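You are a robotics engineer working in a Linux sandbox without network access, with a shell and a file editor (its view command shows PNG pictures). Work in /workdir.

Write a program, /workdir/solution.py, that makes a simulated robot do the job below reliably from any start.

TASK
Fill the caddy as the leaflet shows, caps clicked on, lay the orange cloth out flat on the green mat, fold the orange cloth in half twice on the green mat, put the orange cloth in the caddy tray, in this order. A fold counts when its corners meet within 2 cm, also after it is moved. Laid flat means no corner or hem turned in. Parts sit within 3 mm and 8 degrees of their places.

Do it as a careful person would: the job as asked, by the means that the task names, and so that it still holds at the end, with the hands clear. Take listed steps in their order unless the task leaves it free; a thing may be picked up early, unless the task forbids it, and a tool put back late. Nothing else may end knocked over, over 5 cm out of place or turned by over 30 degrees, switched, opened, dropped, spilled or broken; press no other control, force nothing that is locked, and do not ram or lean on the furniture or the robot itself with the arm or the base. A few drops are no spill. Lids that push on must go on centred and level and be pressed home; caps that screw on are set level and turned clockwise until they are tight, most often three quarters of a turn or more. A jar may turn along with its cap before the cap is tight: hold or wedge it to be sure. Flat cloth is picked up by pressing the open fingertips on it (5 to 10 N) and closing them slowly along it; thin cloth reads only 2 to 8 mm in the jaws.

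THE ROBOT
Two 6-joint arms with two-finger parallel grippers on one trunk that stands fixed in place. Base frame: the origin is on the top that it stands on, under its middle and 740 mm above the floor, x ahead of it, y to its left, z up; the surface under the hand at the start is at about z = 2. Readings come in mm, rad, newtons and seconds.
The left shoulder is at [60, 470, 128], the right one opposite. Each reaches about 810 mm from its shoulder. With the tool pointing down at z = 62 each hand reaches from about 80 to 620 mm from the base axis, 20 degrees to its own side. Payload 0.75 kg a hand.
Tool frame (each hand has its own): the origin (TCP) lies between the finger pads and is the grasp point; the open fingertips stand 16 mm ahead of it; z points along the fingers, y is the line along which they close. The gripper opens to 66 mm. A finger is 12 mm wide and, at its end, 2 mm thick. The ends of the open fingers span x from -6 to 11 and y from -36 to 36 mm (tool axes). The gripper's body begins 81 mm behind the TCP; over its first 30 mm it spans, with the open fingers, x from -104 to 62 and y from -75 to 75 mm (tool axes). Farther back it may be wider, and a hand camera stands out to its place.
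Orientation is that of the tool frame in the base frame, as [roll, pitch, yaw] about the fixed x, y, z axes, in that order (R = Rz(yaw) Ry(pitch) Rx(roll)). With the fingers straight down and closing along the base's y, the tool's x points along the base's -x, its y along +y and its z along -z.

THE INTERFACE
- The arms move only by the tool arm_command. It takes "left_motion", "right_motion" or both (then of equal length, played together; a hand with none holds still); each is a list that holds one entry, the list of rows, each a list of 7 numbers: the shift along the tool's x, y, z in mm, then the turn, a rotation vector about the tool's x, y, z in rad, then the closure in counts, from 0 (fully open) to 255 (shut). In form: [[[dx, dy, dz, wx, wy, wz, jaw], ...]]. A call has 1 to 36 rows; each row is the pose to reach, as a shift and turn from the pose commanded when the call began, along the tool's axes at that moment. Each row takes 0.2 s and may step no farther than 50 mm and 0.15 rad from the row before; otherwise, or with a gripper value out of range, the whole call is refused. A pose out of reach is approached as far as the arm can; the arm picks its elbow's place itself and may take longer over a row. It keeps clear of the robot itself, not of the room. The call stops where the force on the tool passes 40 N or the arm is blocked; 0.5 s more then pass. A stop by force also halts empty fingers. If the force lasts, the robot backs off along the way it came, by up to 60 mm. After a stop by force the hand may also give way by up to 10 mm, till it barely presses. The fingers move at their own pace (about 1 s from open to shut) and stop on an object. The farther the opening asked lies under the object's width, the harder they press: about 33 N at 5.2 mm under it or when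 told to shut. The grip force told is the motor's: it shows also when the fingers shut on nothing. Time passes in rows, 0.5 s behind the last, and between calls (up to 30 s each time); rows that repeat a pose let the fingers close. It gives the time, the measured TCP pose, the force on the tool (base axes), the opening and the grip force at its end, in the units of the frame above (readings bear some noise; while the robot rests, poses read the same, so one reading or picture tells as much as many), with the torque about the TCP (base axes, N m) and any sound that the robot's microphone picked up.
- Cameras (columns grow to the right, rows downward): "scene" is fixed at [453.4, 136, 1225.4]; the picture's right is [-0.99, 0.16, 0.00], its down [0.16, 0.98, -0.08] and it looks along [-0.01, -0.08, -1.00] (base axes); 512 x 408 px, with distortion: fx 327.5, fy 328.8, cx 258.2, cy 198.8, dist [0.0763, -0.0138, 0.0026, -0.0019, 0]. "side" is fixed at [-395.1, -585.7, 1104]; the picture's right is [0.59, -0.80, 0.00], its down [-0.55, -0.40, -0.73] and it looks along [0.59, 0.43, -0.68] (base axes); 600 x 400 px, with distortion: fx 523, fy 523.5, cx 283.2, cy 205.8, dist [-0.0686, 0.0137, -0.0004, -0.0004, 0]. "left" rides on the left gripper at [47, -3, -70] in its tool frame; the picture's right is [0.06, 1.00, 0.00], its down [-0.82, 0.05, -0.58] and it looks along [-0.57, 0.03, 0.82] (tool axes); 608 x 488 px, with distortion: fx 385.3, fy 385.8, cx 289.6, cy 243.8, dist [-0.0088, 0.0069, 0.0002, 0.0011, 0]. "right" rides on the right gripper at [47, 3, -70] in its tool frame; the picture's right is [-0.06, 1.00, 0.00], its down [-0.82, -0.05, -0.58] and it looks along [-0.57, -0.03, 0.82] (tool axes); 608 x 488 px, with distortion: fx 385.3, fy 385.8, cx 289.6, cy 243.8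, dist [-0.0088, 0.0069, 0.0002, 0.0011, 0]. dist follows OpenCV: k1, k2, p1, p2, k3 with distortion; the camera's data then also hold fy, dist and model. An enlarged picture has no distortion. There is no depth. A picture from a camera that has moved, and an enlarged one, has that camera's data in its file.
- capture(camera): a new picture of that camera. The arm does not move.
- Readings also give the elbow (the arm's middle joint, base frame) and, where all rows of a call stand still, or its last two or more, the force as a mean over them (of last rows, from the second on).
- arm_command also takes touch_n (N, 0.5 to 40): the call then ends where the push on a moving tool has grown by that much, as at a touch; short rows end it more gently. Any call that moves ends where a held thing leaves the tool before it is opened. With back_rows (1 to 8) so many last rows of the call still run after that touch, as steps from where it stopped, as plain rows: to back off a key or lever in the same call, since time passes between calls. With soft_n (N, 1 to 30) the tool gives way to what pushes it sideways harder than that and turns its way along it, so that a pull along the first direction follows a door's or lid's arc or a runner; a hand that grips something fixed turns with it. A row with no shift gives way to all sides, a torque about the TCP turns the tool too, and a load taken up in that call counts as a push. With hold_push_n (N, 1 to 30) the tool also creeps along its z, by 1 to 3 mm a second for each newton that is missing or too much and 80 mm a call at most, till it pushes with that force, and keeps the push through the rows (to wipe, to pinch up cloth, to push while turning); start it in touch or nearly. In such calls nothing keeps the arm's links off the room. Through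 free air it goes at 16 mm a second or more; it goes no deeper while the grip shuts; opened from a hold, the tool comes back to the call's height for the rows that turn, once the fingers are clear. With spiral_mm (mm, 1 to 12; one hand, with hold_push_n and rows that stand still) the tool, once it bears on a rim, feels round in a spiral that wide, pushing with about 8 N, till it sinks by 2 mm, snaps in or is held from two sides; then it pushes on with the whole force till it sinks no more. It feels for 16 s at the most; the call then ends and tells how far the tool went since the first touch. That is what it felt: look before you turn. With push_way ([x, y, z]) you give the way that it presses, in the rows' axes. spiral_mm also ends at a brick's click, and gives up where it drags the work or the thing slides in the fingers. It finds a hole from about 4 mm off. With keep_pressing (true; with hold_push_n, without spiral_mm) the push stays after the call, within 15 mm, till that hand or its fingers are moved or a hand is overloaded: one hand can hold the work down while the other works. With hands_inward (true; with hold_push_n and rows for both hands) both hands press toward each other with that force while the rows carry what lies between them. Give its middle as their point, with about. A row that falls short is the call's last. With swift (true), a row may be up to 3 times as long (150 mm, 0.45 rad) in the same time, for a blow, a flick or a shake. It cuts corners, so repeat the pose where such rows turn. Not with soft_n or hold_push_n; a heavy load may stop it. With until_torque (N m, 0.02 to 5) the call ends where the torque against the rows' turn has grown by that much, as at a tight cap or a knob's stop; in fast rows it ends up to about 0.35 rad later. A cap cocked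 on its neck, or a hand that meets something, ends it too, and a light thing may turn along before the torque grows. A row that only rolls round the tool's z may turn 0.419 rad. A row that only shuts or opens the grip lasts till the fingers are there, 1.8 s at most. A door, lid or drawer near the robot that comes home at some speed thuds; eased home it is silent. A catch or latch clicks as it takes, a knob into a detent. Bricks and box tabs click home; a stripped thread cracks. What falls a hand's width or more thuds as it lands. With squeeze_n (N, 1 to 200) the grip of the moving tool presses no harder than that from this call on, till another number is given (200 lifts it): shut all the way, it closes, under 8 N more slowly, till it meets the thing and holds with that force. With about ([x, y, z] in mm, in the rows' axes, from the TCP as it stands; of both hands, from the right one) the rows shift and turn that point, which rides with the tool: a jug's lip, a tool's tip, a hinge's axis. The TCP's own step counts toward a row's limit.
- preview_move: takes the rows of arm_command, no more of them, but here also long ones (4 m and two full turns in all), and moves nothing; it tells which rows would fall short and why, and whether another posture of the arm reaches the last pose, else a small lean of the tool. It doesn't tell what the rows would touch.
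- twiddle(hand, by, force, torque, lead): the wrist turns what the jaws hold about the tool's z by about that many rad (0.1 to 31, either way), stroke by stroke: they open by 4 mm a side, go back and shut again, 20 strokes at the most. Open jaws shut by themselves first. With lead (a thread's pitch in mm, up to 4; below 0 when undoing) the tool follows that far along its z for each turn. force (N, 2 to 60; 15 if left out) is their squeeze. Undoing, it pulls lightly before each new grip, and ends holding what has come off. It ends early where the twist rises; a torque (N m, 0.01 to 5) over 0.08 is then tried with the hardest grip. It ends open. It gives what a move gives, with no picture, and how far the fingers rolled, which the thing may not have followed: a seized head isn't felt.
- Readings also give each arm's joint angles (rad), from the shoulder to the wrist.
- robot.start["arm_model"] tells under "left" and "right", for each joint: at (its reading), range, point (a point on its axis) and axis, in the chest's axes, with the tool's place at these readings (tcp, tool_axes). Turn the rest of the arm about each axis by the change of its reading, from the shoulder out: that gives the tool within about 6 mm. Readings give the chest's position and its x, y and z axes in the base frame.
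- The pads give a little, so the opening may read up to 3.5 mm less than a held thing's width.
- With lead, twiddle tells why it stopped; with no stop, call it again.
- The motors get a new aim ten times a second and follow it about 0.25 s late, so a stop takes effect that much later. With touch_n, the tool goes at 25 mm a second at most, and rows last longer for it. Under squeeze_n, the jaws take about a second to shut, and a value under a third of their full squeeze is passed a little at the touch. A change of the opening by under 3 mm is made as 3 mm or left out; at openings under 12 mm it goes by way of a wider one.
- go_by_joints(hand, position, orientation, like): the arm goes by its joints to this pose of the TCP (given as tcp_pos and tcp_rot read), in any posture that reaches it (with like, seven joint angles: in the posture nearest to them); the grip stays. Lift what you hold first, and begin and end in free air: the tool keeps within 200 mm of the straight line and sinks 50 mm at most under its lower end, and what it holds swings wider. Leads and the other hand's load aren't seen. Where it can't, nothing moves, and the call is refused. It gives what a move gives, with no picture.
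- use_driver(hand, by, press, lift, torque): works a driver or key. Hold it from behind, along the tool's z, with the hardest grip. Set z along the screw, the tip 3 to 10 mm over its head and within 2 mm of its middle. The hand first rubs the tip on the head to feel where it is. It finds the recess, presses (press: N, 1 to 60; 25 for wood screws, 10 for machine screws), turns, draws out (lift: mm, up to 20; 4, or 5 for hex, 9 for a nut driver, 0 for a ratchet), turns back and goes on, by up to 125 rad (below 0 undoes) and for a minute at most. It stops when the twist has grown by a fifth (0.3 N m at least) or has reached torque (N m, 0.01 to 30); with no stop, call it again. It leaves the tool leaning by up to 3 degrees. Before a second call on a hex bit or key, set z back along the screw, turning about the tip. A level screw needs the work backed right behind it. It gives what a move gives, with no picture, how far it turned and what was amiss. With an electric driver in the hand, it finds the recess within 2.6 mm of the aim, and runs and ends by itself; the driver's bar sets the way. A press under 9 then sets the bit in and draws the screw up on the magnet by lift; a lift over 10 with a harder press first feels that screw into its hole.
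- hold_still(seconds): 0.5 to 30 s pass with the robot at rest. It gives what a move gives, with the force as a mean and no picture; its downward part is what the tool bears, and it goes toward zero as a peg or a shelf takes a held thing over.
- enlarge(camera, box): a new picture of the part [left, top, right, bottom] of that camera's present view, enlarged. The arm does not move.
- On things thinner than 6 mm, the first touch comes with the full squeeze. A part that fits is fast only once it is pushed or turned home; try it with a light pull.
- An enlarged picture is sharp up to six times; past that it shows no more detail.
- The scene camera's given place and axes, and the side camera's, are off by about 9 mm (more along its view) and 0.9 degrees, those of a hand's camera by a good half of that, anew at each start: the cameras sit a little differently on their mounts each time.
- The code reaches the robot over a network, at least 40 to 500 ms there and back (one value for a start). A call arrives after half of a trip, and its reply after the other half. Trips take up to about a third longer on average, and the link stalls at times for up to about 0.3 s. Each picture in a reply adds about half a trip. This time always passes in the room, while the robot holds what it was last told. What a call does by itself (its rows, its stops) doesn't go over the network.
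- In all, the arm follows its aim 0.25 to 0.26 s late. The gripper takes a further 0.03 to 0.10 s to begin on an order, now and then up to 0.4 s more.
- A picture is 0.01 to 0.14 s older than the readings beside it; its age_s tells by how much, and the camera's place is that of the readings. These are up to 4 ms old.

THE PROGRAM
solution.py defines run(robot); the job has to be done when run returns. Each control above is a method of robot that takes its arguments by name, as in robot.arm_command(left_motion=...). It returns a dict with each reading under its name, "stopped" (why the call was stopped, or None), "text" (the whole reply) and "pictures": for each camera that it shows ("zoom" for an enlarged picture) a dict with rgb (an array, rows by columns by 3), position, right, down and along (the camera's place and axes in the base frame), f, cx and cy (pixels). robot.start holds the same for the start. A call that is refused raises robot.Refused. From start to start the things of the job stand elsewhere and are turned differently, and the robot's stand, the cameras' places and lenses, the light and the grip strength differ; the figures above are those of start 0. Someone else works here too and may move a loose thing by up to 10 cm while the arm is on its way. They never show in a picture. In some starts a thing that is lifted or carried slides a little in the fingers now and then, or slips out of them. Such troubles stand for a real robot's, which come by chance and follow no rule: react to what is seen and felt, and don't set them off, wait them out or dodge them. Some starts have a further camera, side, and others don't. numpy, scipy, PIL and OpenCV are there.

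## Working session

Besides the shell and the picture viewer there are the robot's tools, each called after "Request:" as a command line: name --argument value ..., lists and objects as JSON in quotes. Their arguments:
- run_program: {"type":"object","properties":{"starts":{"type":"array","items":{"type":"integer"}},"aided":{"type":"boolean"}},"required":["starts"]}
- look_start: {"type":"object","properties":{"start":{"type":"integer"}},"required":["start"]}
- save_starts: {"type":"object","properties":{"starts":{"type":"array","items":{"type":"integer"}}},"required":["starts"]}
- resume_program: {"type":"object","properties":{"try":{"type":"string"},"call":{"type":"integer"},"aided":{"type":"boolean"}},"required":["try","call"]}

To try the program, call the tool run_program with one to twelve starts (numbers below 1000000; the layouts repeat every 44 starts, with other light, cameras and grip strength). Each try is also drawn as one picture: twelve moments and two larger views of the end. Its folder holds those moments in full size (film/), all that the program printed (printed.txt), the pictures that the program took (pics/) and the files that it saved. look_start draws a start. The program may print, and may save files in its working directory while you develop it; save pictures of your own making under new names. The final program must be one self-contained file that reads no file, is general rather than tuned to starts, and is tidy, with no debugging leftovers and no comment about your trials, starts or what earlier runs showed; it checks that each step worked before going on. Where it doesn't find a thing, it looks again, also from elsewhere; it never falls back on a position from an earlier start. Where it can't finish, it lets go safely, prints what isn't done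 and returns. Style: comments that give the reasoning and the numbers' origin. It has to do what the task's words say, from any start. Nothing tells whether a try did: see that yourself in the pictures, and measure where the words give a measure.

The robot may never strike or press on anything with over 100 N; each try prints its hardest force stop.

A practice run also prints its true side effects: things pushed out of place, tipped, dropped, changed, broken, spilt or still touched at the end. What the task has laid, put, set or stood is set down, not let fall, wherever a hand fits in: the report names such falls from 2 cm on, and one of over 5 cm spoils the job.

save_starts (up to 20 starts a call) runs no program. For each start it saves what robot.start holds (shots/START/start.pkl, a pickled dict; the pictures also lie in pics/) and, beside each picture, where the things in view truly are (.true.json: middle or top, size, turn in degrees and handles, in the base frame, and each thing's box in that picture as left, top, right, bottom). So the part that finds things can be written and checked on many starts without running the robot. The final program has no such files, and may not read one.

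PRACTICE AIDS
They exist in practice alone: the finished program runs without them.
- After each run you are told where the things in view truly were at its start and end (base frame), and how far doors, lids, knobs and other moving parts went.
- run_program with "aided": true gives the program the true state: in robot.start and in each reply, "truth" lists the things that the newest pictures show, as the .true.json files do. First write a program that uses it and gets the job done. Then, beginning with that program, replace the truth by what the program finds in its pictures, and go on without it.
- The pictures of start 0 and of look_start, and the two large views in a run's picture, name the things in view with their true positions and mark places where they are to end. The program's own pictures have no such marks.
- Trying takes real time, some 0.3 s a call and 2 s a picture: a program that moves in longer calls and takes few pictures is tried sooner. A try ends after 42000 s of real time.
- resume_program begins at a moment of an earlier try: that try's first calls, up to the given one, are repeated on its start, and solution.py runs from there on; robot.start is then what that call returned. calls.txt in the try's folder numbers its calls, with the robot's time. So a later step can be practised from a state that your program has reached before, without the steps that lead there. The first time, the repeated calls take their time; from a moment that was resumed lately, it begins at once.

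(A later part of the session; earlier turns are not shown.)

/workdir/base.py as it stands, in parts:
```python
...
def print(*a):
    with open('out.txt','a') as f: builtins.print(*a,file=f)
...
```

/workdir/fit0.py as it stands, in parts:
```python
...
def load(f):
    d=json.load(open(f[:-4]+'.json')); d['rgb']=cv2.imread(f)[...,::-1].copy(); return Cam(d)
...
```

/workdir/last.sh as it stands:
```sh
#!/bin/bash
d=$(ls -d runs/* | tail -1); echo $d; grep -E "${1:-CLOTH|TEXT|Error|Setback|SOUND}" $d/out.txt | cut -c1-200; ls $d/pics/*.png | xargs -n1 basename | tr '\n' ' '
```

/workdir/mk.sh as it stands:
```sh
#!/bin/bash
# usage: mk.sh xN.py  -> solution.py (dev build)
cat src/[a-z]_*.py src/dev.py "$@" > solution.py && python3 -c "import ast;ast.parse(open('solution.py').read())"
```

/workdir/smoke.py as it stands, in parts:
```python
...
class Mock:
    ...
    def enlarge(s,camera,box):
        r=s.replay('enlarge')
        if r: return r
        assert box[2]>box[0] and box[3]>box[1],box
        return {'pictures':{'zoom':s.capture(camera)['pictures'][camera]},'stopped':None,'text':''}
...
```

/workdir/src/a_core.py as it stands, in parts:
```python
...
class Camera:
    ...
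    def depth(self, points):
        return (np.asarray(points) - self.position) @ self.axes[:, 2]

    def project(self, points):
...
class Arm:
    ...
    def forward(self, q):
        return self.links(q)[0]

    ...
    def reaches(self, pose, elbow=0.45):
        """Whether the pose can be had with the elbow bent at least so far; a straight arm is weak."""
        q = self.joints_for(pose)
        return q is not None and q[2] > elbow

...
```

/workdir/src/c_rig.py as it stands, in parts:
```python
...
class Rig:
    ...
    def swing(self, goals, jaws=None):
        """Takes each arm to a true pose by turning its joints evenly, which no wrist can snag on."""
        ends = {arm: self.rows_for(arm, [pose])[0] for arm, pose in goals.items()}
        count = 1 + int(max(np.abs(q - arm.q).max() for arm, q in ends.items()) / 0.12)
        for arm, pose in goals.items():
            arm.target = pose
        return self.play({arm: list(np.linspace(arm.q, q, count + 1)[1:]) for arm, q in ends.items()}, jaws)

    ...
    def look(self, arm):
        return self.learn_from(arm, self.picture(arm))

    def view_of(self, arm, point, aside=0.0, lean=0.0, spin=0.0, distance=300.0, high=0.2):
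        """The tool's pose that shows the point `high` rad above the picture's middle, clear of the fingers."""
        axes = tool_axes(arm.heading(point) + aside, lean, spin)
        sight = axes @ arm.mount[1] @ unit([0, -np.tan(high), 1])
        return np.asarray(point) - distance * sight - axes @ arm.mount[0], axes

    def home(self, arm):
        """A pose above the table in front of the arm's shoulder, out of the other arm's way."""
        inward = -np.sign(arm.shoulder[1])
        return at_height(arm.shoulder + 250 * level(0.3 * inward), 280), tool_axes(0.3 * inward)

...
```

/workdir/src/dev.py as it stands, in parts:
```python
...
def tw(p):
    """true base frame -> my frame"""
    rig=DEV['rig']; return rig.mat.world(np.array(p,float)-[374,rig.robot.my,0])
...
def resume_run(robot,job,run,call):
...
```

View /workdir/v/m.png

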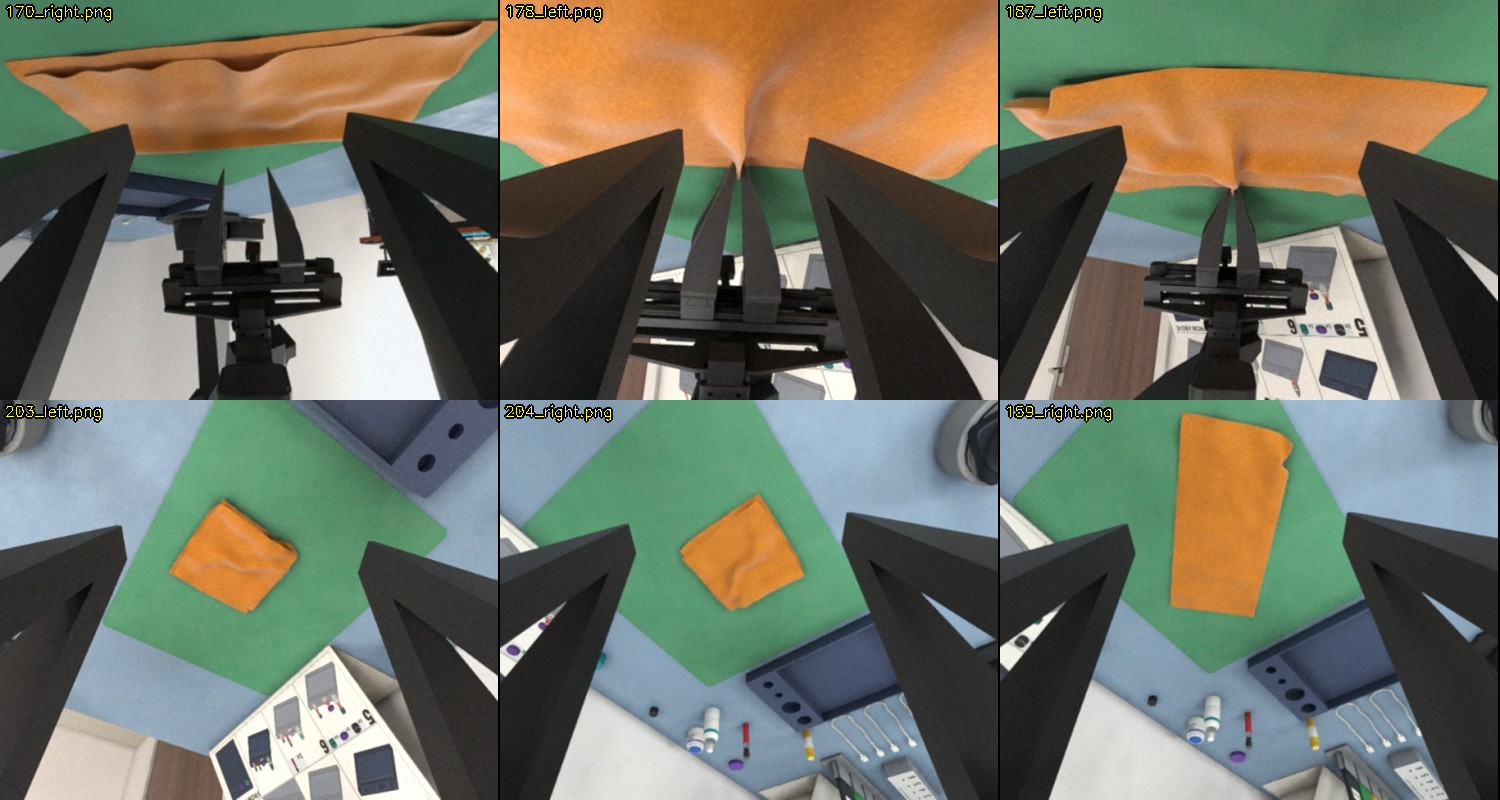

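```bash
cd /workdir && cat src/b_sight.py
```

```text
# ---------------------------------------------------------------------------
# Seeing: colours, the mat and the caddy as landmarks, and the arms' calibration on them.
# ---------------------------------------------------------------------------

# Sizes as measured in pictures.  The caddy's own x runs from its tray to its row of wells.
MAT_HALF, MAT_TOP = np.array([175.0, 210.0]), 2.0
CADDY_HALF, CADDY_TOP, CADDY_FLOOR = np.array([131.0, 100.0]), 24.0, 4.0
TRAY_MIDDLE, TRAY_HALF = np.array([-31.0, 0.0, CADDY_FLOOR]), 96.0
WELLS = {1: (96.0, 68.0, 15.6), 2: (96.0, 14.0, 19.6), 3: (96.0, -34.0, 7.6), 4: (96.0, -72.0, 9.6)}
# The corner of each open fingertip that is nearest to the camera, in the tool's axes.
TIP_CORNERS = np.array([[8.0, -33.3, 16.0], [8.0, 33.3, 16.0]])
BRIGHTER, LESS_GREEN, LESS_SLATE = range(3)


def hsv(rgb):
    """Hue in degrees, saturation from 0 to 1 and value from 0 to 255, with the grain smoothed."""
    planes = cv2.cvtColor(cv2.GaussianBlur(rgb.astype(np.float32), (0, 0), 0.7), cv2.COLOR_RGB2HSV)
    return planes[..., 0], planes[..., 1], planes[..., 2]


def orange(rgb):
    hue, saturation, value = hsv(rgb)
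    return (hue > 14) & (hue < 42) & (saturation > 0.45) & (value > 22)


def green(rgb):
    hue, saturation, value = hsv(rgb)
    return (hue > 105) & (hue < 168) & (saturation > 0.24) & (value > 45)


def foreign(rgb):
    """Whatever is bright but neither the mat's green nor the blue of table and caddy."""
    hue, saturation, value = hsv(rgb)
    odd = (value > 75) & ((hue < 100) | (hue > 250) | (saturation < 0.09))
    return cv2.morphologyEx(odd.astype(np.uint8), cv2.MORPH_OPEN, np.ones((3, 3))) > 0


def grown(mask, pixels):
    return cv2.dilate(mask.astype(np.uint8), np.ones((2 * pixels + 1,) * 2, np.uint8)) > 0


def robot_mask(rgb):
    """The robot's fingers and links: near black, and reaching in from the picture's border."""
    smooth = cv2.GaussianBlur(rgb.astype(np.float32), (0, 0), 1.0)
    dark = (smooth.max(2) < 62) & (np.abs(smooth[..., 2] - smooth[..., 0]) < 12)
    labels = cv2.connectedComponents(cv2.morphologyEx(dark.astype(np.uint8), cv2.MORPH_OPEN, np.ones((7, 7))))[1]
    border = np.r_[labels[0], labels[-1], labels[:, 0], labels[:, -1]]
    return np.isin(labels, border[border > 0])


def straight_edge(first, last, outward, cue):
    """Rows of point, direction, outward normal and cue, one for every 6 mm of an edge."""
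    first, last = np.array(first, float), np.array(last, float)
    count = int(length(last - first) / 6)
    points = first + (last - first) * ((np.arange(count) + 0.5) / count)[:, None]
    return np.c_[points, np.tile(np.r_[unit(last - first), outward, cue], (count, 1))]


def round_edge(centre, radius, cue):
    outward = np.array([level(angle) for angle in np.linspace(0, 2 * np.pi, 28, endpoint=False)])
    return np.c_[centre + radius * outward, np.cross(Z, outward), outward, np.full(len(outward), cue)]


def sides(centre, half, inset):
    """A rectangle's sides, less its rounded corners, as (first, last, outward)."""
    for out, along in ((X, Y), (-X, Y), (Y, X), (-Y, X)):
        middle = centre + out * (np.abs(out[:2]) @ half)
        reach = along * (along[:2] @ half - inset)
        yield middle - reach, middle + reach, out


class Landmark:
    """A thing of known shape that lies on the table at place = (x, y, turn)."""

    def __init__(self, place):
        self.place = np.array(place, float)
        self.loose = 0.2

    @property
    def spread(self):
        """How far its true place may be from `place`."""
        return self.loose * np.array([1, 1, 1 / 200])

    @property
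    def axes(self):
        return turn(Z * self.place[2])

    def world(self, points, place=None):
        place = self.place if place is None else place
        return np.asarray(points, float) @ turn(Z * place[2]).T + at_height(place, 0)

    def world_edges(self, rows, place=None):
        return np.c_[self.world(rows[:, :3], place), rows[:, 3:6] @ self.axes.T, rows[:, 6:9] @ self.axes.T, rows[:, 9]]

    def own(self, points):
        return (np.asarray(points, float) - at_height(self.place, 0)) @ self.axes

    @staticmethod
    def outline(eye, half, top, cue):
        """Seen from outside, a side's outline is its foot; from inside, its top."""
        edges = []
        for first, last, out in sides(np.zeros(3), half, 12):
            rise = Z * top * ((eye - first) @ out < 0)
            edges.append(straight_edge(first + rise, last + rise, out, cue))
        return edges


class Mat(Landmark):
    def __init__(self, place, caddy):
        super().__init__(place)
        self.caddy = caddy

    def edges(self, eye):
        rows = np.vstack(self.outline(self.own(eye), MAT_HALF, MAT_TOP, LESS_GREEN))
        # The caddy hides an edge whose line of sight passes below its top.
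        points = self.world(rows[:, :3])
        passing = self.caddy.own(points + (eye - points) * CADDY_TOP / eye[2])
        return rows[np.any(np.abs(passing[:, :2]) > CADDY_HALF + 3 + self.loose, 1)]


class Caddy(Landmark):
    def __init__(self, place):
        super().__init__(place)
        self.empty = set(WELLS)

    def well(self, number):
        return self.world(at_height(WELLS[number], CADDY_TOP))

    def edges(self, eye):
        eye = self.own(eye)
        # The side next to the mat is left out: the mat's far stronger edge would be taken for it.
        edges = self.outline(eye, CADDY_HALF, CADDY_TOP, LESS_SLATE)[:3]
        edges += [round_edge(at_height(WELLS[n], CADDY_TOP), WELLS[n][2], BRIGHTER) for n in sorted(self.empty)]
        # A rim of the tray shows only against its own wall, which lies in shade.
        edges += [straight_edge(first, last, out, BRIGHTER)
                  for first, last, out in sides(at_height(TRAY_MIDDLE, CADDY_TOP), np.full(2, TRAY_HALF), 6)
                  if (eye - first) @ out < -17]
        return np.vstack(edges)


def cue_images(rgb):
    """One image for each kind of edge, each rising outward across such an edge by about 0.3."""
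    r, g, b = np.moveaxis(cv2.GaussianBlur(rgb.astype(np.float32), (0, 0), 1.0), 2, 0)
    return np.array([(r + g + b) / 330, (b - g) / 60, (2 * g - r - b) / 60])


def edge_normals(camera, rows):
    pixels = camera.project(rows[:, :3])
    along = unit(camera.project(rows[:, :3] + 0.5 * rows[:, 3:6]) - pixels)
    normals = along[:, ::-1] * [-1, 1]
    outward = camera.project(rows[:, :3] + 0.5 * rows[:, 6:9]) - pixels
    return pixels, normals * np.sign((outward * normals).sum(1))[:, None]


def find_edges(camera, cues, hidden, rows, reach):
    """For each edge row the steepest rise of its cue within `reach` pixels across it."""
    pixels, normals = edge_normals(camera, rows)
    steps = np.arange(-reach - 1, reach + 1.01, 0.5)
    spots = pixels[:, None] + steps[:, None] * normals[:, None]
    profiles = np.choose(rows[:, 9:10].astype(int), [sample(cue, spots) for cue in cues])
    covered = sample(hidden.astype(np.uint8), spots, 0)[:, 1:-1] > 0
    rises, steps = (profiles[:, 2:] - profiles[:, :-2]) * ~covered, steps[1:-1]
    best = np.argmax(np.sqrt(np.maximum(rises, 0)) * (1 - 0.5 * (steps / reach) ** 2), 1).clip(1, len(steps) - 2)
    before, peak, after = (rises[np.arange(len(best)), best + k] for k in (-1, 0, 1))
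    shift = steps[best] + 0.5 * np.clip(0.5 * (before - after) / np.minimum(before - 2 * peak + after, -1e-6), -1, 1)
    shown = camera.sees(rows[:, :3]) & ~covered[:, len(steps) // 2]
    return shown, shown & (peak > 0.015) & (np.abs(shift) < reach - 0.5), pixels + shift[:, None] * normals, normals


def best_turn(camera, cues, hidden, rows, span):
    """The turn of the camera, up to `span` about each axis, that lays the edges best on the picture."""
    slopes = np.array([[cv2.GaussianBlur(cv2.Sobel(cue, cv2.CV_32F, *d) * ~hidden, (0, 0), 3.0)
                        for d in ((1, 0), (0, 1))] for cue in cues])
    rows = rows[camera.sees(rows[:, :3], -60)][::2]
    if len(rows) == 0:
        return np.zeros(3)
    normals = edge_normals(camera, rows)[1]
    pans = np.arange(-span, span + 1e-6, 0.013)
    turns = np.array([(a, b, c) for a in pans for b in pans for c in np.arange(-span, span + 1e-6, 0.035)])
    turns[:, 2] -= turns[:, 2].mean()
    turned = np.einsum("tij,pi->tpj", Rotation.from_rotvec(turns).as_matrix(),
                       (rows[:, :3] - camera.position) @ camera.axes)
    pixels = camera.placed(np.zeros(3), np.eye(3)).project(turned).round().astype(int)
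    inside = np.all((pixels >= 0) & (pixels < hidden.shape[::-1]), -1)
    column, row = np.moveaxis(pixels * inside[..., None], -1, 0)
    cue = rows[:, 9].astype(int)
    rise = slopes[cue, 0, row, column] * normals[:, 0] + slopes[cue, 1, row, column] * normals[:, 1]
    return camera.axes @ turns[np.argmax((rise.clip(-0.15, 0.15) * inside).sum(1))]


def slopes(function, values, steps):
    """The function's derivatives by each of its values, as columns."""
    base = function(values)
    return np.array([(function(values + step * one) - base) / step for one, step in zip(np.eye(len(values)), steps)]).T


class Sighting:
    """A picture laid on the landmarks' edges, and what that tells of the camera's pose and their places.

    The camera may be turned by `span` and shifted by `slack` from where it is thought to be.
    """

    def __init__(self, camera, landmarks, span, slack):
        cues = cue_images(camera.rgb)
        hidden = grown(robot_mask(camera.rgb) | orange(camera.rgb), 5) | grown(foreign(camera.rgb), 3)
        own = [mark.edges(camera.position) for mark in landmarks]
        spread = np.r_[[slack] * 3, [span + 0.01] * 3, np.ravel([mark.spread for mark in landmarks])]

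        def edges(change):
            return np.vstack([mark.world_edges(rows, mark.place + shift)
                              for mark, rows, shift in zip(landmarks, own, change[6:].reshape(-1, 3))])

        def misses(change):
            return ((camera.nudged(change).project(edges(change)[found, :3]) - pixels[found]) * normals[found]).sum(1)

        change = np.zeros(len(spread))
        if span > 0.015:
            change[3:6] = best_turn(camera, cues, hidden, edges(change), span)
        for reach in (14, 10, 7, 4, 3) if span > 0.015 else (7, 4, 3):
            shown, found, pixels, normals = find_edges(camera.nudged(change), cues, hidden, edges(change), reach)
            # The weak pull toward what was expected settles whatever few edges leave open.
            change = least_squares(lambda c: np.r_[misses(c), c / spread], change, loss="soft_l1",
                                   f_scale=reach / 6, x_scale=spread).x
        found[found] = np.abs(misses(change)) < 1.0
        self.camera, self.change = camera.nudged(change), change
        self.places = np.ravel([mark.place for mark in landmarks]) + change[6:]
        self.count, self.share = found.sum(), found.sum() / max(1, shown.sum())
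        self.good = self.count >= 50 and self.share >= 0.7
        self.debug = (edges(change), shown, found, pixels)
        if self.good:
            # The matches are boiled down to a few equations.  Neighbours err together, so each
            # counts as good to a pixel; and the arm's model fits any one pose to 0.3 mm and 1 mrad.
            rows = np.linalg.qr(np.c_[slopes(misses, change, spread * 1e-3), misses(change)], mode="r")[:-1]
            wobble = rows[:, :6] * np.repeat([0.3, 0.001], 3)
            self.equations = np.linalg.solve(np.linalg.cholesky(np.eye(len(rows)) + wobble @ wobble.T), rows)


def find_tips(arm, pictures):
    """The open fingertips' corners in the picture; the brightest of several views hides the room."""
    image = np.max([cv2.GaussianBlur(rgb[..., 1].astype(np.float32), (0, 0), 0.8) for rgb in pictures], 0)
    lens = arm.lens.placed(*arm.mount)
    tips = []
    for corner, expected in zip(TIP_CORNERS, lens.project(TIP_CORNERS)):
        left, top = expected.round().astype(int) - 65
        window = image[top:top + 130, left:left + 130]
        dark, bright = np.percentile(window, [3, 70])
        labels = cv2.connectedComponents((window < dark + 0.4 * (bright - dark)).astype(np.uint8))[1]
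        rows, columns = np.nonzero(labels == np.bincount(labels[-10:].ravel(), minlength=2)[1:].argmax() + 1)
        if len(rows) == 0:
            return None
        best = np.argmax(-np.sign(corner[1]) * columns - rows)
        tips.append([columns[best] + left, rows[best] + top])
    # The tips lie side by side and 66 mm apart, whatever the error of the mount.
    apart = np.diff(lens.on_plane(tips, TIP_CORNERS[0, 2]), axis=0)[0]
    return np.array(tips, float) if abs(apart[0]) < 2 and abs(apart[1] - 66) < 12 else None


def calibrate(arms, landmarks, loose):
    """Fits the arms' errors to all their sightings, and the landmarks' places within `loose` mm."""
    size = len(ERROR_SPREAD)
    spread = np.r_[np.tile(ERROR_SPREAD, len(arms)), np.tile(loose * np.array([1, 1, 1 / 600]), len(landmarks))]
    expected = np.r_[np.zeros(size * len(arms)), np.ravel([mark.place for mark in landmarks])]
    for _ in range(6):
        places = np.ravel([mark.place for mark in landmarks])
        values = np.r_[np.ravel([arm.errors for arm in arms]), places]
        matrix, misses = [np.diag(1 / spread)], [(values - expected) / spread]
        for k, arm in enumerate(arms):
            for q, seen in arm.sightings:
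                position, axes = arm.eye(arm.truly(q))
                miss = seen.equations @ np.r_[position - seen.camera.position, turn_of(axes @ seen.camera.axes.T),
                                              places - seen.places, 1]
                rows = np.zeros((len(miss), len(values)))
                rows[:, k * size:(k + 1) * size] = seen.equations[:, :6] @ arm.eye_slopes(q)
                rows[:, -len(places):] = seen.equations[:, 6:-1]
                # A picture that disagrees with the others has locked on wrong edges: it counts less.
                weight = 1 / np.sqrt(1 + miss @ miss / 30)
                matrix.append(weight * rows)
                misses.append(weight * miss)
            if arm.tips is not None:
                def tip_misses(errors):
                    return (arm.lens.placed(*arm.true_mount(errors)).project(TIP_CORNERS) - arm.tips).ravel() / 2

                rows = np.zeros((4, len(values)))
                rows[:, k * size:(k + 1) * size] = slopes(tip_misses, arm.errors, ERROR_SPREAD * 1e-3)
                matrix.append(rows)
                misses.append(tip_misses(arm.errors))
        values = values - spread * np.linalg.lstsq(np.vstack(matrix) * spread, np.concatenate(misses), rcond=None)[0]
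        for k, arm in enumerate(arms):
            arm.errors = values[k * size:(k + 1) * size]
        for mark, place in zip(landmarks, values[-len(places):].reshape(-1, 3)):
            mark.place = place


def plan_view(camera, image, place, half, cell, z):
    """An image as it lies on the plane at height z around a place; rows go along its x."""
    x, y = (np.arange(-h, h + cell / 2, cell) for h in half)
    points = Landmark(place).world(np.stack(np.broadcast_arrays(x[:, None], y[None], z), -1))
    return sample(image.astype(np.float32), camera.project(points)) * camera.sees(points, 0), points


def find_rectangle(camera, evidence, half, z):
    """The place on the table where a rectangle of this size covers the most evidence, and its mean."""
    best = (-1.0, None)
    for angle in np.arange(-0.2, 0.201, 0.02):
        view, points = plan_view(camera, evidence, (400, 0, angle), (400, 700), 3.0, z)
        inner = cv2.blur(view, tuple(int(h * 2 / 3) for h in half[::-1]), borderType=cv2.BORDER_CONSTANT)
        cell = np.unravel_index(np.argmax(inner), inner.shape)
        if inner[cell] > best[0]:
            best = (inner[cell], np.r_[points[cell][:2], angle])
    return best


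def blue(rgb):
    """The table or the caddy."""
    hue, saturation, value = hsv(rgb)
    return (hue > 185) & (hue < 245) & (saturation > 0.08) & (value > 40)


def find_mat(camera, caddy):
    share, place = find_rectangle(camera, 1.0 * green(camera.rgb) - blue(camera.rgb), MAT_HALF, MAT_TOP)
    return Mat(place, caddy) if share > 0.1 else None


def find_caddy(camera):
    """The caddy is a darker, redder blue than the table."""
    hue, _, value = hsv(camera.rgb)
    bluish = blue(camera.rgb) & ~grown(robot_mask(camera.rgb), 2)
    if bluish.sum() < 500:
        return None
    slate = bluish & (hue > 211) & (value < 0.75 * np.percentile(value[bluish], 85))
    share, place = find_rectangle(camera, 2.0 * slate - bluish - green(camera.rgb), CADDY_HALF, CADDY_TOP / 2)
    return Caddy(place) if share > 0.3 else None
```

```bash
cd /workdir && cat dry.py off.py mont.py; ls shots/4 shots/4/pics; python3 - <<'E'
import json,glob
f=sorted(glob.glob('shots/4/**/*scene*.true.json',recursive=True))[0]; T=json.load(open(f)); 
T=T['things'] if isinstance(T,dict) else T
for t in T: print(json.dumps(t)[:330])
E
```

```text
"""kinematic dry run of solution.py's job(): python3 dry.py RUN CALL"""
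import sys,os,types,builtins,pickle
src=open('/workdir/solution.py').read(); G={}; exec(src,G); globals().update(G); G['print']=builtins.print; print=builtins.print
run,call=sys.argv[1],int(sys.argv[2]); os.makedirs('/tmp/dry',exist_ok=True); os.chdir('/tmp/dry')
def load_outline(f):
    d=pickle.load(open(f,'rb')); cams=[]
    for c in d['cams']:
        k=Camera.__new__(Camera); k.__dict__.update(c); cams.append(k)
    return Outline(cams,d['around'])
O=[f'/workdir/runs/{run}/o{call:03d}.pkl']+['/workdir/runs/'+a for a in sys.argv[3:]]
def play(self,plans,jaws=None,free=True,**o):
    for arm,plan in plans.items():
        Q=np.array([arm.q]+list(plan)); st=np.abs(np.diff(Q,axis=0)).max(); arm.q=Q[-1]
        bad=Q[1:,2].min()<.55 or np.abs(Q[1:,4]).min()<.25 or st>.3
        if bad: print('WARN',arm.name,(arm.pose[0]).round(),'elbow %.2f pitch %.2f step %.2f'%(Q[1:,2].min(),np.abs(Q[1:,4]).min(),st))
    return dict(stopped=None,text='')
Arm.width=property(lambda s:2.,lambda s,v:None)
Rig.play=play; Rig.send=lambda s,*a,**k:dict(stopped=None,text=''); Rig.fix_aim=lambda s,a:None; Rig.settle=lambda *a,**k:None
OC=load_outline(O[-1]).cameras; Rig.picture=lambda s,a:OC[a.name=="right"]; Rig.look=Rig.picture
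ClothWork.look=lambda s,a:load_outline(O.pop(0) if len(O)>1 else O[0])
G['film']=lambda *a:None; G['save_outline']=lambda *a:None; G['hang_outline']=lambda *a:np.array([[92.,-92],[-92,-92]])
G['DEV']['dry']=1; tc=G['tcloth']; G['tcloth']=lambda tag='':tc('')
G['resume_run'](types.SimpleNamespace(start=pickle.load(open('/workdir/shots/0/start.pkl','rb')),Refused=KeyError),G['job'],run,call)
# offline helpers
import pickle,glob,sys,time,json,os
exec(''.join(open(f).read() for f in sorted(glob.glob('/workdir/src/[a-z]_*.py'))))
np.set_printoptions(suppress=True,linewidth=200,precision=1)
def pic(f):
    d=json.load(open(f[:-4]+'.json')); d['rgb']=cv2.imread(f)[...,::-1].copy(); return d
class Fake:
    def __init__(s,run):
        st=int(run.split('start')[1]); s.start=pickle.load(open(f'/workdir/shots/{st%44}/start.pkl','rb')); s.log=pickle.load(open(run+'/log.pkl','rb'))
        s.files=[f for f in sorted(glob.glob(run+'/pics/*.png')) if not os.path.basename(f).startswith('000_')]
        T=json.load(open(f'/workdir/shots/{st%44}/pics/000_scene.true.json')); T=T['things'] if isinstance(T,dict) else T
        s.my=[t for t in T if t['name']=='green mat'][0]['top'][1]
    def shots(s):
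        last=s.start; k=0
        for n,l in enumerate(s.log):
            if l['call'] in('capture','enlarge'):
                yield n+1,l['kw']['camera'],l['call'],s.files[k],last,l; k+=1
            else: last=l
def overlay(seen):
    im=seen.camera.rgb[...,::-1].copy(); E,shown,found,px=seen.debug
    for u,s,f in zip(seen.camera.project(E[:,:3]),shown,found):
        if s: cv2.circle(im,tuple((u*8).astype(int).tolist()),8,(0,255,255) if f else (0,0,255),-1,cv2.LINE_AA,3)
    return im
def replay(run,upto=33,verbose=False):
    F=Fake(run); rig=Rig(F); pics={'left':[],'right':[]}; o=[]
    for n,cam,call,f,last,l in F.shots():
        if cam not in pics or call!='capture' or n>upto: continue
        arm=getattr(rig,cam); arm.read(last); c=Camera(pic(f)); arm.read_camera(c); c=c.placed(*arm.eye(arm.pose)); pics[cam].append(c.rgb)
        if not rig.mat:
            rig.caddy=find_caddy(c); seen=Sighting(c,[rig.caddy],0.1,25); rig.mat=find_mat(seen.camera, rig.caddy); rig.mat.loose=8.
        if cam=='right': rig.mat.loose=.5
        if len(pics[cam])==7: arm.tips=find_tips(arm,pics[cam])
        k=len(arm.sightings); rig.learn_from(arm,c)
        if len(arm.sightings)>k:
            s=arm.sightings[-1][1]; d=s.change[:3]+np.cross(s.change[3:6],arm.pose[0]-s.camera.position); o.append(f'{length(d):.1f}/{s.share:.2f}'.replace('/0.','/.').replace('/1.00',''))
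        else: o.append('X')
    rig.surveyed=True
    if verbose: print(run[5:],' '.join(o),'\n    mat',(rig.mat.place-[374,F.my,0])*[1,1,57.3],'rel',rig.mat.own(at_height(rig.caddy.place,0))[:2],((rig.caddy.place[2]-rig.mat.place[2])*57.3).round(2))
    return F,rig
import sys,cv2,numpy as np
def mont(files,out,cols=4,w=480,h=384,labels=None):
    ims=[]
    for i,f in enumerate(files):
        im=cv2.imread(f) if isinstance(f,str) else f
        s=min(w/im.shape[1],h/im.shape[0])
        im=cv2.resize(im,None,fx=s,fy=s,interpolation=cv2.INTER_AREA if s<1 else cv2.INTER_CUBIC)
        c=np.zeros((h,w,3),np.uint8); c[:im.shape[0],:im.shape[1]]=im[:h,:w]
        lab=labels[i] if labels else (f.split('/')[-1] if isinstance(f,str) else str(i))
        cv2.putText(c,str(lab),(4,16),0,0.5,(0,0,0),3);cv2.putText(c,str(lab),(4,16),0,0.5,(0,255,255),1)
        ims.append(c)
    while len(ims)%cols: ims.append(np.zeros((h,w,3),np.uint8))
    cv2.imwrite(out,np.vstack([np.hstack(ims[i:i+cols]) for i in range(0,len(ims),cols)]))
if __name__=='__main__':
    mont(sys.argv[5:],sys.argv[1],int(sys.argv[2]),int(sys.argv[3]),int(sys.argv[4]))
shots/4:
pics
start.pkl

shots/4/pics:
000_left.json
000_left.png
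000_left.true.json
000_right.json
000_right.png
000_right.true.json
000_scene.json
000_scene.png
000_scene.true.json
000_side.json
000_side.png
000_side.true.json
{"name": "screen spray", "centre": [591.0, 235.0, 45.0], "size": [30.0, 30.0, 90.0], "yaw": 178.0, "tilt": 0, "foot_top_z": [0.0, 90.0], "box": [307, 255, 319, 266]}
{"name": "putty pot", "centre": [669.0, 275.0, 22.0], "size": [38.0, 38.0, 43.0], "yaw": -3.0, "tilt": 0, "foot_top_z": [0.0, 43.0], "box": [325, 276, 340, 289]}
{"name": "red dust brush", "centre": [560.0, 317.0, 39.0], "size": [15.0, 15.0, 78.0], "yaw": -81.0, "tilt": 0, "foot_top_z": [0.0, 78.0], "box": [331, 241, 340, 248]}
{"name": "yellow swab tube", "centre": [461.0, 411.0, 35.0], "size": [18.0, 18.0, 70.0], "yaw": 150.0, "tilt": 0, "foot_top_z": [0.0, 70.0], "box": [348, 203, 359, 212]}
{"name": "teal spray cap", "centre": [656.0, -19.0, 13.0], "size": [25.0, 25.0, 25.0], "yaw": -50.0, "tilt": 0, "foot_top_z": [0.0, 25.0], "box": [236, 299, 244, 308]}
{"name": "purple pot cap", "centre": [680.0, 442.0, 5.0], "size": [38.0, 38.0, 10.0], "yaw": -62.0, "tilt": 0, "foot_top_z": [0.0, 10.0], "box": [376, 266, 390, 279]}
{"name": "black tube cap", "centre": [689.0, 157.0, 7.0], "size": [19.0, 19.0, 14.0], "yaw": 75.0, "tilt": 0, "foot_top_z": [0.0, 14.0], "box": [294, 295, 301, 302]}
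{"name": "orange cloth", "centre": [283.0, -396.0, 15.0], "corners": [[229.0, -307.0, 4.0], [241.0, -438.0, 4.0], [351.0, -465.0, 1.0], [276.0, -298.0, 1.0]], "top_z": 52.0, "own_corners": [[262.0, -416.0, 1.0], [351.0, -465.0, 1.0], [293.0, -464.0, 33.0], [276.0, -298.0, 1.0]], "lies_open": 0.21, "box": [76, 197, 132, 247]}
{"name": "green mat", "top": [374.0, -40.0, 2.0], "size": [416.0, 346.0], "yaw": -90.0}
{"name": "caddy tray", "top": [306.0, 280.0, 4.0], "size": [192.0, 192.0], "yaw": -90.0}
{"name": "yellow mended phone", "centre": [467.0, 755.0, 77.0], "size": [66.0, 9.0, 138.0], "yaw": -90.0, "tilt": 0, "foot_top_z": [8.0, 146.0], "box": [449, 169, 487, 185]}
{"name": "green mended phone", "centre": [467.0, 675.0, 77.0], "size": [66.0, 9.0, 138.0], "yaw": -90.0, "tilt": 0, "foot_top_z": [8.0, 146.0], "box": [425, 175, 461, 192]}
{"name": "test charger", "centre": [345.0, 795.0, 19.0], "size": [270.0, 64.0, 38.0], "yaw": -90.0, "tilt": 0, "foot_top_z": [0.0, 38.0], "box": [408, 126, 498, 167]}
{"name": "blue mended phone", "centre": [467.0, 835.0, 77.0], "size": [66.0, 9.0, 138.0], "yaw": -90.0, "tilt": 0, "foot_top_z": [8.0, 146.0], "box": [470, 162, 514, 181]}
{"name": "black mended phone", "centre": [467.0, 595.0, 77.0], "size": [66.0, 9.0, 138.0], "yaw": -90.0, "tilt": 0, "foot_top_z": [8.0, 146.0], "box": [398, 182, 435, 200]}
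{"name": "charging lead plug", "centre": [324.0, 602.0, 4.0], "size": [13.0, 8.0, 38.0], "yaw": 0.0, "tilt": 90, "foot_top_z": [0.0, 8.0], "box": [387, 154, 398, 160]}
```

```bash
cd /workdir && cat > lay.py <<'E'
import json,numpy as np,cv2
N=['screen spray','putty pot','red dust brush','yellow swab tube','teal spray cap','purple pot cap','black tube cap']
def layout(s):
    D={}
    for c in ('scene','side','left','right'):
        try: T=json.load(open(f'/workdir/shots/{s}/pics/000_{c}.true.json'))
        except: continue
        for t in (T['things'] if isinstance(T,dict) else T): D[t['name']]=t
    return D
if __name__=='__main__':
    im=np.full((560,1400,3),255,np.uint8); col=[(200,200,0),(255,0,200),(0,0,255),(0,200,255),(150,150,0),(150,0,120),(0,0,0)]
    P=lambda x,y:(int(1100-y*1.2),int(540-(x-330)*1.2))
    names=set(); far=[]; nn=[]
    for s in range(44):
        D=layout(s); my=D['green mat']['top'][1]; names|=set(D)
        pos={n:np.array(D[n]['centre'][:2]) for n in N if n in D}
        if len(pos)<7: print(s,'missing',set(N)-set(pos))
        for k,n in enumerate(N):
            if n in pos:
                cv2.circle(im,P(*pos[n]),5,col[k],-1); far.append((round(np.hypot(*(pos[n]-[60,470]))),round(np.hypot(*(pos[n]-[60,-470]))),s,n,pos[n].tolist(),my))
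                nn+= [(round(np.hypot(*(pos[n]-pos[m]))-D[n]['size'][0]/2-D[m]['size'][0]/2),s,n[:8],m[:8]) for m in pos if m<n]
        cv2.rectangle(im,P(468,my+420),P(206,my+220),(255,0,0),1); cv2.rectangle(im,P(549,my+210),P(199,my-210),(0,160,0),1)
    for r in (500,600,700,750): cv2.circle(im,P(60,470),int(r*1.2),(128,128,128),1)
    cv2.circle(im,P(60,-470),int(750*1.2),(128,128,255),1); cv2.line(im,P(750,-300),P(750,900),(0,0,0),2)
    cv2.imwrite('v/m.png',im); print(names); print(*sorted(far)[::-1][:16],sep='\n'); print(sorted(nn)[:14]); print([ (n,[round(float(np.percentile([f[0] for f in far if f[3]==n],q))) for q in (0,50,90,100)]) for n in N])
E
python3 lay.py
```

```text
{'teal spray cap', 'green mat', 'test charger', 'green mended phone', 'black tube cap', 'red dust brush', 'black mended phone', 'caddy leaflet', 'yellow mended phone', 'caddy tray', 'yellow swab tube', 'screen spray', 'white mended phone', 'purple pot cap', 'putty pot', 'blue mended phone', 'white charging lead', 'orange cloth', 'care caddy', 'charging lead plug'}
(779, 748, 21, 'teal spray cap', [661.0, -25.0], -40.0)
(771, 747, 4, 'teal spray cap', [656.0, -19.0], -40.0)
(761, 795, 29, 'black tube cap', [680.0, 28.0], -40.0)
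(749, 822, 26, 'putty pot', [688.0, 61.0], -90.0)
(748, 736, 41, 'purple pot cap', [634.0, -9.0], -40.0)
(745, 725, 10, 'putty pot', [625.0, -15.0], -90.0)
(742, 844, 14, 'teal spray cap', [695.0, 86.0], -40.0)
(741, 735, 17, 'teal spray cap', [629.0, -5.0], -40.0)
(738, 842, 12, 'teal spray cap', [691.0, 88.0], -40.0)
(737, 746, 9, 'purple pot cap', [633.0, 7.0], -40.0)
(736, 835, 19, 'black tube cap', [686.0, 82.0], -40.0)
(735, 841, 36, 'putty pot', [688.0, 89.0], -40.0)
(734, 708, 23, 'yellow swab tube', [607.0, -20.0], -40.0)
(731, 803, 22, 'yellow swab tube', [664.0, 59.0], -40.0)
(729, 819, 2, 'teal spray cap', [672.0, 74.0], -40.0)
(727, 907, 39, 'red dust brush', [716.0, 157.0], -40.0)
[(21, 40, 'screen s', 'purple p'), (22, 6, 'yellow s', 'red dust'), (22, 20, 'red dust', 'black tu'), (23, 38, 'teal spr', 'black tu'), (24, 19, 'yellow s', 'red dust'), (24, 25, 'red dust', 'black tu'), (24, 32, 'yellow s', 'red dust'), (25, 12, 'yellow s', 'screen s'), (25, 41, 'yellow s', 'red dust'), (25, 43, 'yellow s', 'putty po'), (26, 27, 'yellow s', 'purple p'), (28, 1, 'red dust', 'black tu'), (28, 5, 'teal spr', 'red dust'), (28, 28, 'teal spr', 'putty po')]
[('screen spray', [390, 570, 654, 680]), ('putty pot', [399, 616, 714, 749]), ('red dust brush', [455, 562, 685, 727]), ('yellow swab tube', [405, 560, 680, 734]), ('teal spray cap', [371, 580, 735, 779]), ('purple pot cap', [389, 576, 688, 748]), ('black tube cap', [419, 608, 700, 761])]
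```

View /workdir/v/m.png

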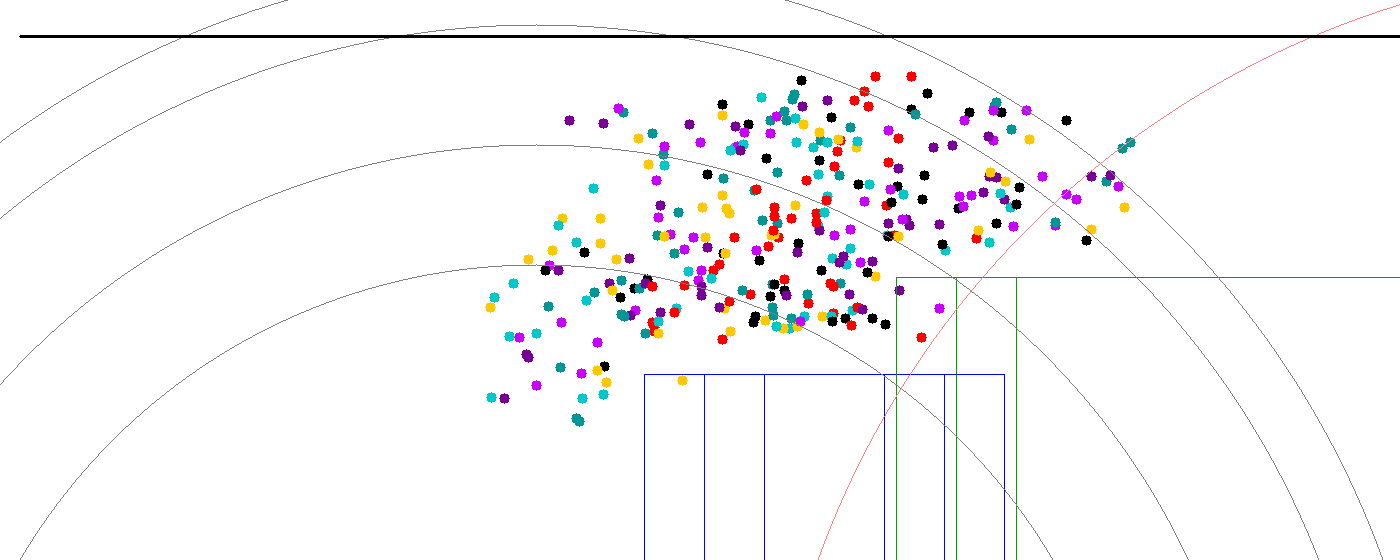

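```bash
cd /workdir && python3 - <<'E'
import pickle,json
s=pickle.load(open('shots/0/start.pkl','rb'))
print([k for k in s])
m=s['arm_model']['left']
for k,v in m.items(): print(k,v)
from lay import layout
for st in (0,4,21,29):
    D=layout(st)
    for n in ('caddy leaflet','care caddy','test charger','white charging lead','black mended phone'):
        if n in D: print(st,json.dumps(D[n])[:260])
E
```

```text
['stopped', 'text', 'time_s', 'left_tcp_pos', 'left_tcp_rot', 'left_wrist_force', 'left_torque', 'left_width', 'left_finger_force', 'left_joint angles', 'left_elbow', 'right_tcp_pos', 'right_tcp_rot', 'right_wrist_force', 'right_torque', 'right_width', 'right_finger_force', 'right_joint angles', 'right_elbow', 'chest position', 'chest axes', 'pictures', 'arm_model']
at [-0.85294, 0.03089, 0.0, 1.60937, -0.00227, 1.52821, -0.8498]
range [[-3.05433, 3.05433], [-1.81514, 1.22173], [0.0, 0.0], [0.03491, 3.10669], [-3.05433, 3.05433], [-1.8326, 2.19911], [-3.05433, 3.05433]]
point [[60.0, 470.0, -48.0], [60.0, 470.0, 0.0], [60.0, 470.0, 0.0], [105.2, 521.8, 298.1], [236.5, 672.1, 284.2], [302.1, 747.2, 277.2], [300.1, 745.2, 172.5]]
axis [[0.0, 0.0, -1.0], [-0.7532, 0.6578, 0.0], [0.0, 0.0, 0.0], [-0.7532, 0.6578, 0.0], [-0.6562, -0.7514, 0.0694], [-0.7531, 0.6579, 0.0022], [0.0193, 0.0188, 0.9996]]
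slides [False, False, False, False, False, False, False]
tcp [298.3, 743.5, 77.6]
tool_axes [[-0.9998, -0.0036, 0.0186], [-0.0039, 0.9998, -0.0187], [-0.0186, -0.0188, -0.9997]]
0 {"name": "test charger", "centre": [345.0, 795.0, 19.0], "size": [270.0, 64.0, 38.0], "yaw": -90.0, "tilt": 0, "foot_top_z": [0.0, 38.0]}
4 {"name": "test charger", "centre": [345.0, 795.0, 19.0], "size": [270.0, 64.0, 38.0], "yaw": -90.0, "tilt": 0, "foot_top_z": [0.0, 38.0]}
4 {"name": "black mended phone", "centre": [467.0, 595.0, 77.0], "size": [66.0, 9.0, 138.0], "yaw": -90.0, "tilt": 0, "foot_top_z": [8.0, 146.0]}
21 {"name": "test charger", "centre": [345.0, 795.0, 19.0], "size": [270.0, 64.0, 38.0], "yaw": -90.0, "tilt": 0, "foot_top_z": [0.0, 38.0]}
21 {"name": "black mended phone", "centre": [467.0, 595.0, 77.0], "size": [66.0, 9.0, 138.0], "yaw": -90.0, "tilt": 0, "foot_top_z": [8.0, 146.0]}
29 {"name": "test charger", "centre": [345.0, 795.0, 19.0], "size": [270.0, 64.0, 38.0], "yaw": -90.0, "tilt": 0, "foot_top_z": [0.0, 38.0]}
```

```bash
cd /workdir && ls runs/013_start4/s*.pkl | head -3; cat > x18.py <<'E'
N=['screen spray','putty pot','red dust brush','yellow swab tube','teal spray cap','purple pot cap','black tube cap']
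def job(rig):
    import json
    L,R=rig.arms; T={t['name']:t for t in json.load(open('/workdir/shots/4/pics/000_scene.true.json'))} if 0 else rig.robot.truth
    rig.swing({R:rig.home(R),L:rig.home(L)}); out=[]
    for n in N:
        t=T[n]; p=tw(t['centre']); h=t['size'][2]
        for aside in (0,.3,-.3):
            pose=rig.view_of(L,p,aside if n!='putty pot' else -.35,.5,0,330,.3)
            if L.reaches(pose,.6): break
        rig.swing({L:pose}); c=rig.look(L); u=c.project(p); k=max(h*.6,28)*c.focus[0]/c.depth(p)
        z=rig.robot.enlarge(camera='left',box=[int(v) for v in (u[0]-k*1.25,u[1]-k,u[0]+k*1.25,u[1]+k)])['pictures']['zoom']
        out.append((n,p,c.__dict__,z,L.mount,L.q,L.forward(L.q))); print(n,p,pose[0],{k:v for k,v in z.items() if k!='rgb'})
    pickle.dump(out,open('prof.pkl','wb'))
def run(robot): resume_run(robot,job,'013_start4',CALL)
E
c=$(ls runs/013_start4/s*.pkl | head -1 | sed 's/.*\/s0*//;s/.pkl//'); sed -i "s/CALL/$c/" x18.py; ./mk.sh x18.py; echo $c; python3 - <<E
import pickle
print(list(pickle.load(open('runs/013_start4/s%03d.pkl'%$c,'rb'))['truth']))
E
```

```text
runs/013_start4/s038.pkl
runs/013_start4/s051.pkl
runs/013_start4/s065.pkl
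38
['screen spray', 'putty pot', 'red dust brush', 'yellow swab tube', 'teal spray cap', 'purple pot cap', 'black tube cap', 'orange cloth', 'green mat', 'caddy tray', 'yellow mended phone', 'green mended phone', 'test charger', 'blue mended phone', 'black mended phone', 'charging lead plug', 'white charging lead', 'care caddy', 'caddy leaflet']
```

Request:
resume_program --try "013_start4" --call 38 --aided true

```text
start 4: the program ran to its end; ended at 98 s after 22 calls; force stops 0; side effects: none; picture: runs/030_start4/film.png
truly, at the start (base frame, mm): screen spray middle [591.0, 235.0, 45.0], turned 178.0 degrees; putty pot middle [669.0, 275.0, 22.0], turned -3.0 degrees; red dust brush middle [560.0, 317.0, 39.0], turned -81.0 degrees; yellow swab tube middle [461.0, 411.0, 35.0], turned 150.0 degrees; teal spray cap middle [656.0, -19.0, 13.0], turned -50.0 degrees; purple pot cap middle [680.0, 442.0, 5.0], turned -62.0 degrees; black tube cap middle [689.0, 157.0, 7.0], turned 75.0 degrees; orange cloth middle [283.0, -396.0, 15.0], its own corners [[262.0, -416.0, 1.0], [351.0, -465.0, 1.0], [293.0, -464.0, 33.0], [276.0, -298.0, 1.0]], 21% lying open; green mat top [374.0, -40.0, 2.0], turned -90.0 degrees; caddy tray top [306.0, 280.0, 4.0], turned -90.0 degrees; yellow mended phone middle [467.0, 755.0, 77.0], turned -90.0 degrees; green mended phone middle [467.0, 675.0, 77.0], turned -90.0 degrees; test charger middle [345.0, 795.0, 19.0], turned -90.0 degrees; blue mended phone middle [467.0, 835.0, 77.0], turned -90.0 degrees; black mended phone middle [467.0, 595.0, 77.0], turned -90.0 degrees; charging lead plug middle [324.0, 602.0, 4.0], turned 0.0 degrees
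truly, at the end (base frame, mm): screen spray middle [591.0, 235.0, 45.0], turned 178.0 degrees; putty pot middle [669.0, 275.0, 22.0], turned -3.0 degrees; red dust brush middle [560.0, 317.0, 39.0], turned -81.0 degrees; yellow swab tube middle [461.0, 411.0, 35.0], turned 150.0 degrees; teal spray cap middle [656.0, -19.0, 13.0], turned -50.0 degrees; purple pot cap middle [680.0, 442.0, 5.0], turned -62.0 degrees; black tube cap middle [689.0, 157.0, 7.0], turned 75.0 degrees; orange cloth middle [283.0, -396.0, 15.0], its own corners [[262.0, -416.0, 1.0], [351.0, -465.0, 1.0], [293.0, -464.0, 33.0], [276.0, -298.0, 1.0]], 21% lying open; green mat top [374.0, -40.0, 2.0], turned -90.0 degrees; caddy tray top [306.0, 280.0, 4.0], turned -90.0 degrees; care caddy middle [337.0, 280.0, 12.0], turned -90.0 degrees; white charging lead middle [381.0, 494.0, 2.0]; black mended phone middle [467.0, 595.0, 77.0], turned -90.0 degrees; white charging lead middle [303.0, 494.0, 2.0]; caddy leaflet middle [646.0, -285.0, 133.0], turned -90.0 degrees; charging lead plug middle [402.0, 602.0, 4.0], turned 0.0 degrees
```

```bash
cd /workdir && ./last.sh "." | cut -c1-330
```

```text
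runs/030_start4
  #1 t=72.2 w=9 l n=17 jaw=0 p=[299.2 395.1 282.5] err=[ 0.4 -1.   2.5] F=[3.3, -1.7, 2.2] wd=65.9 
  #1 t=72.2 w=9 r n=17 jaw=0 p=[ 299.2 -394.8  277.1] err=[ 0.3  1.3 -2.9] F=[-1.7, -1.8, -0.6] wd=65.9 
  #2 t=74.6 w=14 l n=7 jaw=0 p=[445.  299.7 225.7] err=[-1.5  2.9 -7.8] F=[-0.8, 0.2, 1.6] wd=65.9 
  #3 no sighting left
screen spray [598.3 233.7  45. ] [446.6 296.8 233.5] {'position': array([370.8, 326.9, 265.1]), 'right': array([ 0.3,  1. , -0. ]), 'down': array([ 0.5, -0.1,  0.9]), 'along': array([ 0.8, -0.3, -0.5]
  #5 t=78.0 w=23 l n=6 jaw=0 p=[547.  374.5 213. ] err=[2.5 2.9 2.5] F=[-6.8, 1.2, -2.7] wd=65.9 
  #6 no sighting left
putty pot [676.4 273.6  22. ] [544.5 371.6 210.5] {'position': array([479.1, 416.2, 251.5]), 'right': array([ 0.5,  0.8, -0.1]), 'down': array([ 0.4, -0.2,  0.9]), 'along': array([ 0.7, -0.5, -0.5]), 
  #8 t=81.3 w=31 l n=6 jaw=0 p=[409.5 360.7 227.4] err=[ 0.1  0.3 -0.1] F=[4.6, -0.3, 1.8] wd=65.9 
  #9 no sighting left
red dust brush [567.5 315.8  39. ] [409.3 360.5 227.5] {'position': array([330.9, 380.3, 265.5]), 'right': array([ 0.2,  1. , -0. ]), 'down': array([ 0.5, -0.1,  0.9]), 'along': array([ 0.9, -0.2, -0.
  #11 t=84.2 w=39 l n=4 jaw=0 p=[307.4 429.5 226.7] err=[ 1.8 -1.1  3.2] F=[2.4, -1.4, 2.1] wd=65.9 
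  #12 sight left n=190 share=0.95 tip moved [-0.1 -1.1  0.4] rot 0.19
yellow swab tube [468.6 409.9  35. ] [305.6 430.6 223.5] {'position': array([226.2, 436.7, 263.6]), 'right': array([ 0.,  1., -0.]), 'down': array([0.5, 0. , 0.9]), 'along': array([ 0.9, -0.1, -0.5]),
  #14 t=88.9 w=47 l n=12 jaw=0 p=[529.4  74.4 204.7] err=[-4.  -6.4  3.3] F=[-8.0, 7.6, -4.3] wd=65.9 
  #15 no sighting left
teal spray cap [662.9 -20.4  13. ] [533.4  80.8 201.5] {'position': array([465.2, 121.5, 241.6]), 'right': array([ 0.6,  0.8, -0. ]), 'down': array([ 0.4, -0.2,  0.9]), 'along': array([ 0.7, -0.5, -0.
  #17 t=93.2 w=55 l n=11 jaw=0 p=[522.3 444.9 191.4] err=[-1.1 -0.2 -2.1] F=[6.9, -1.0, 0.5] wd=65.9 
  #18 no sighting left
purple pot cap [687.7 440.6   5. ] [523.4 445.  193.5] {'position': array([441.8, 444.9, 230.5]), 'right': array([-0.1,  1. , -0. ]), 'down': array([0.5, 0.1, 0.9]), 'along': array([ 0.9,  0. , -0.5])
  #20 t=97.0 w=62 l n=8 jaw=0 p=[547.9 226.8 195.7] err=[0.5 1.3 0.3] F=[-7.2, 4.4, -2.3] wd=65.9 
  #21 no sighting left
black tube cap [696.2 155.6   7. ] [547.5 225.5 195.5] {'position': array([474.5, 257.8, 234.1]), 'right': array([ 0.3,  0.9, -0.1]), 'down': array([ 0.5, -0.1,  0.9]), 'along': array([ 0.8, -0.3, -0.
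050_right.png 054_left.png 055_zoom.png 058_left.png 059_zoom.png 061_left.png 062_zoom.png 065_left.png 066_zoom.png 068_left.png 070_zoom.png 072_left.png 073_zoom.png 076_left.png 077_zoom.png 
```

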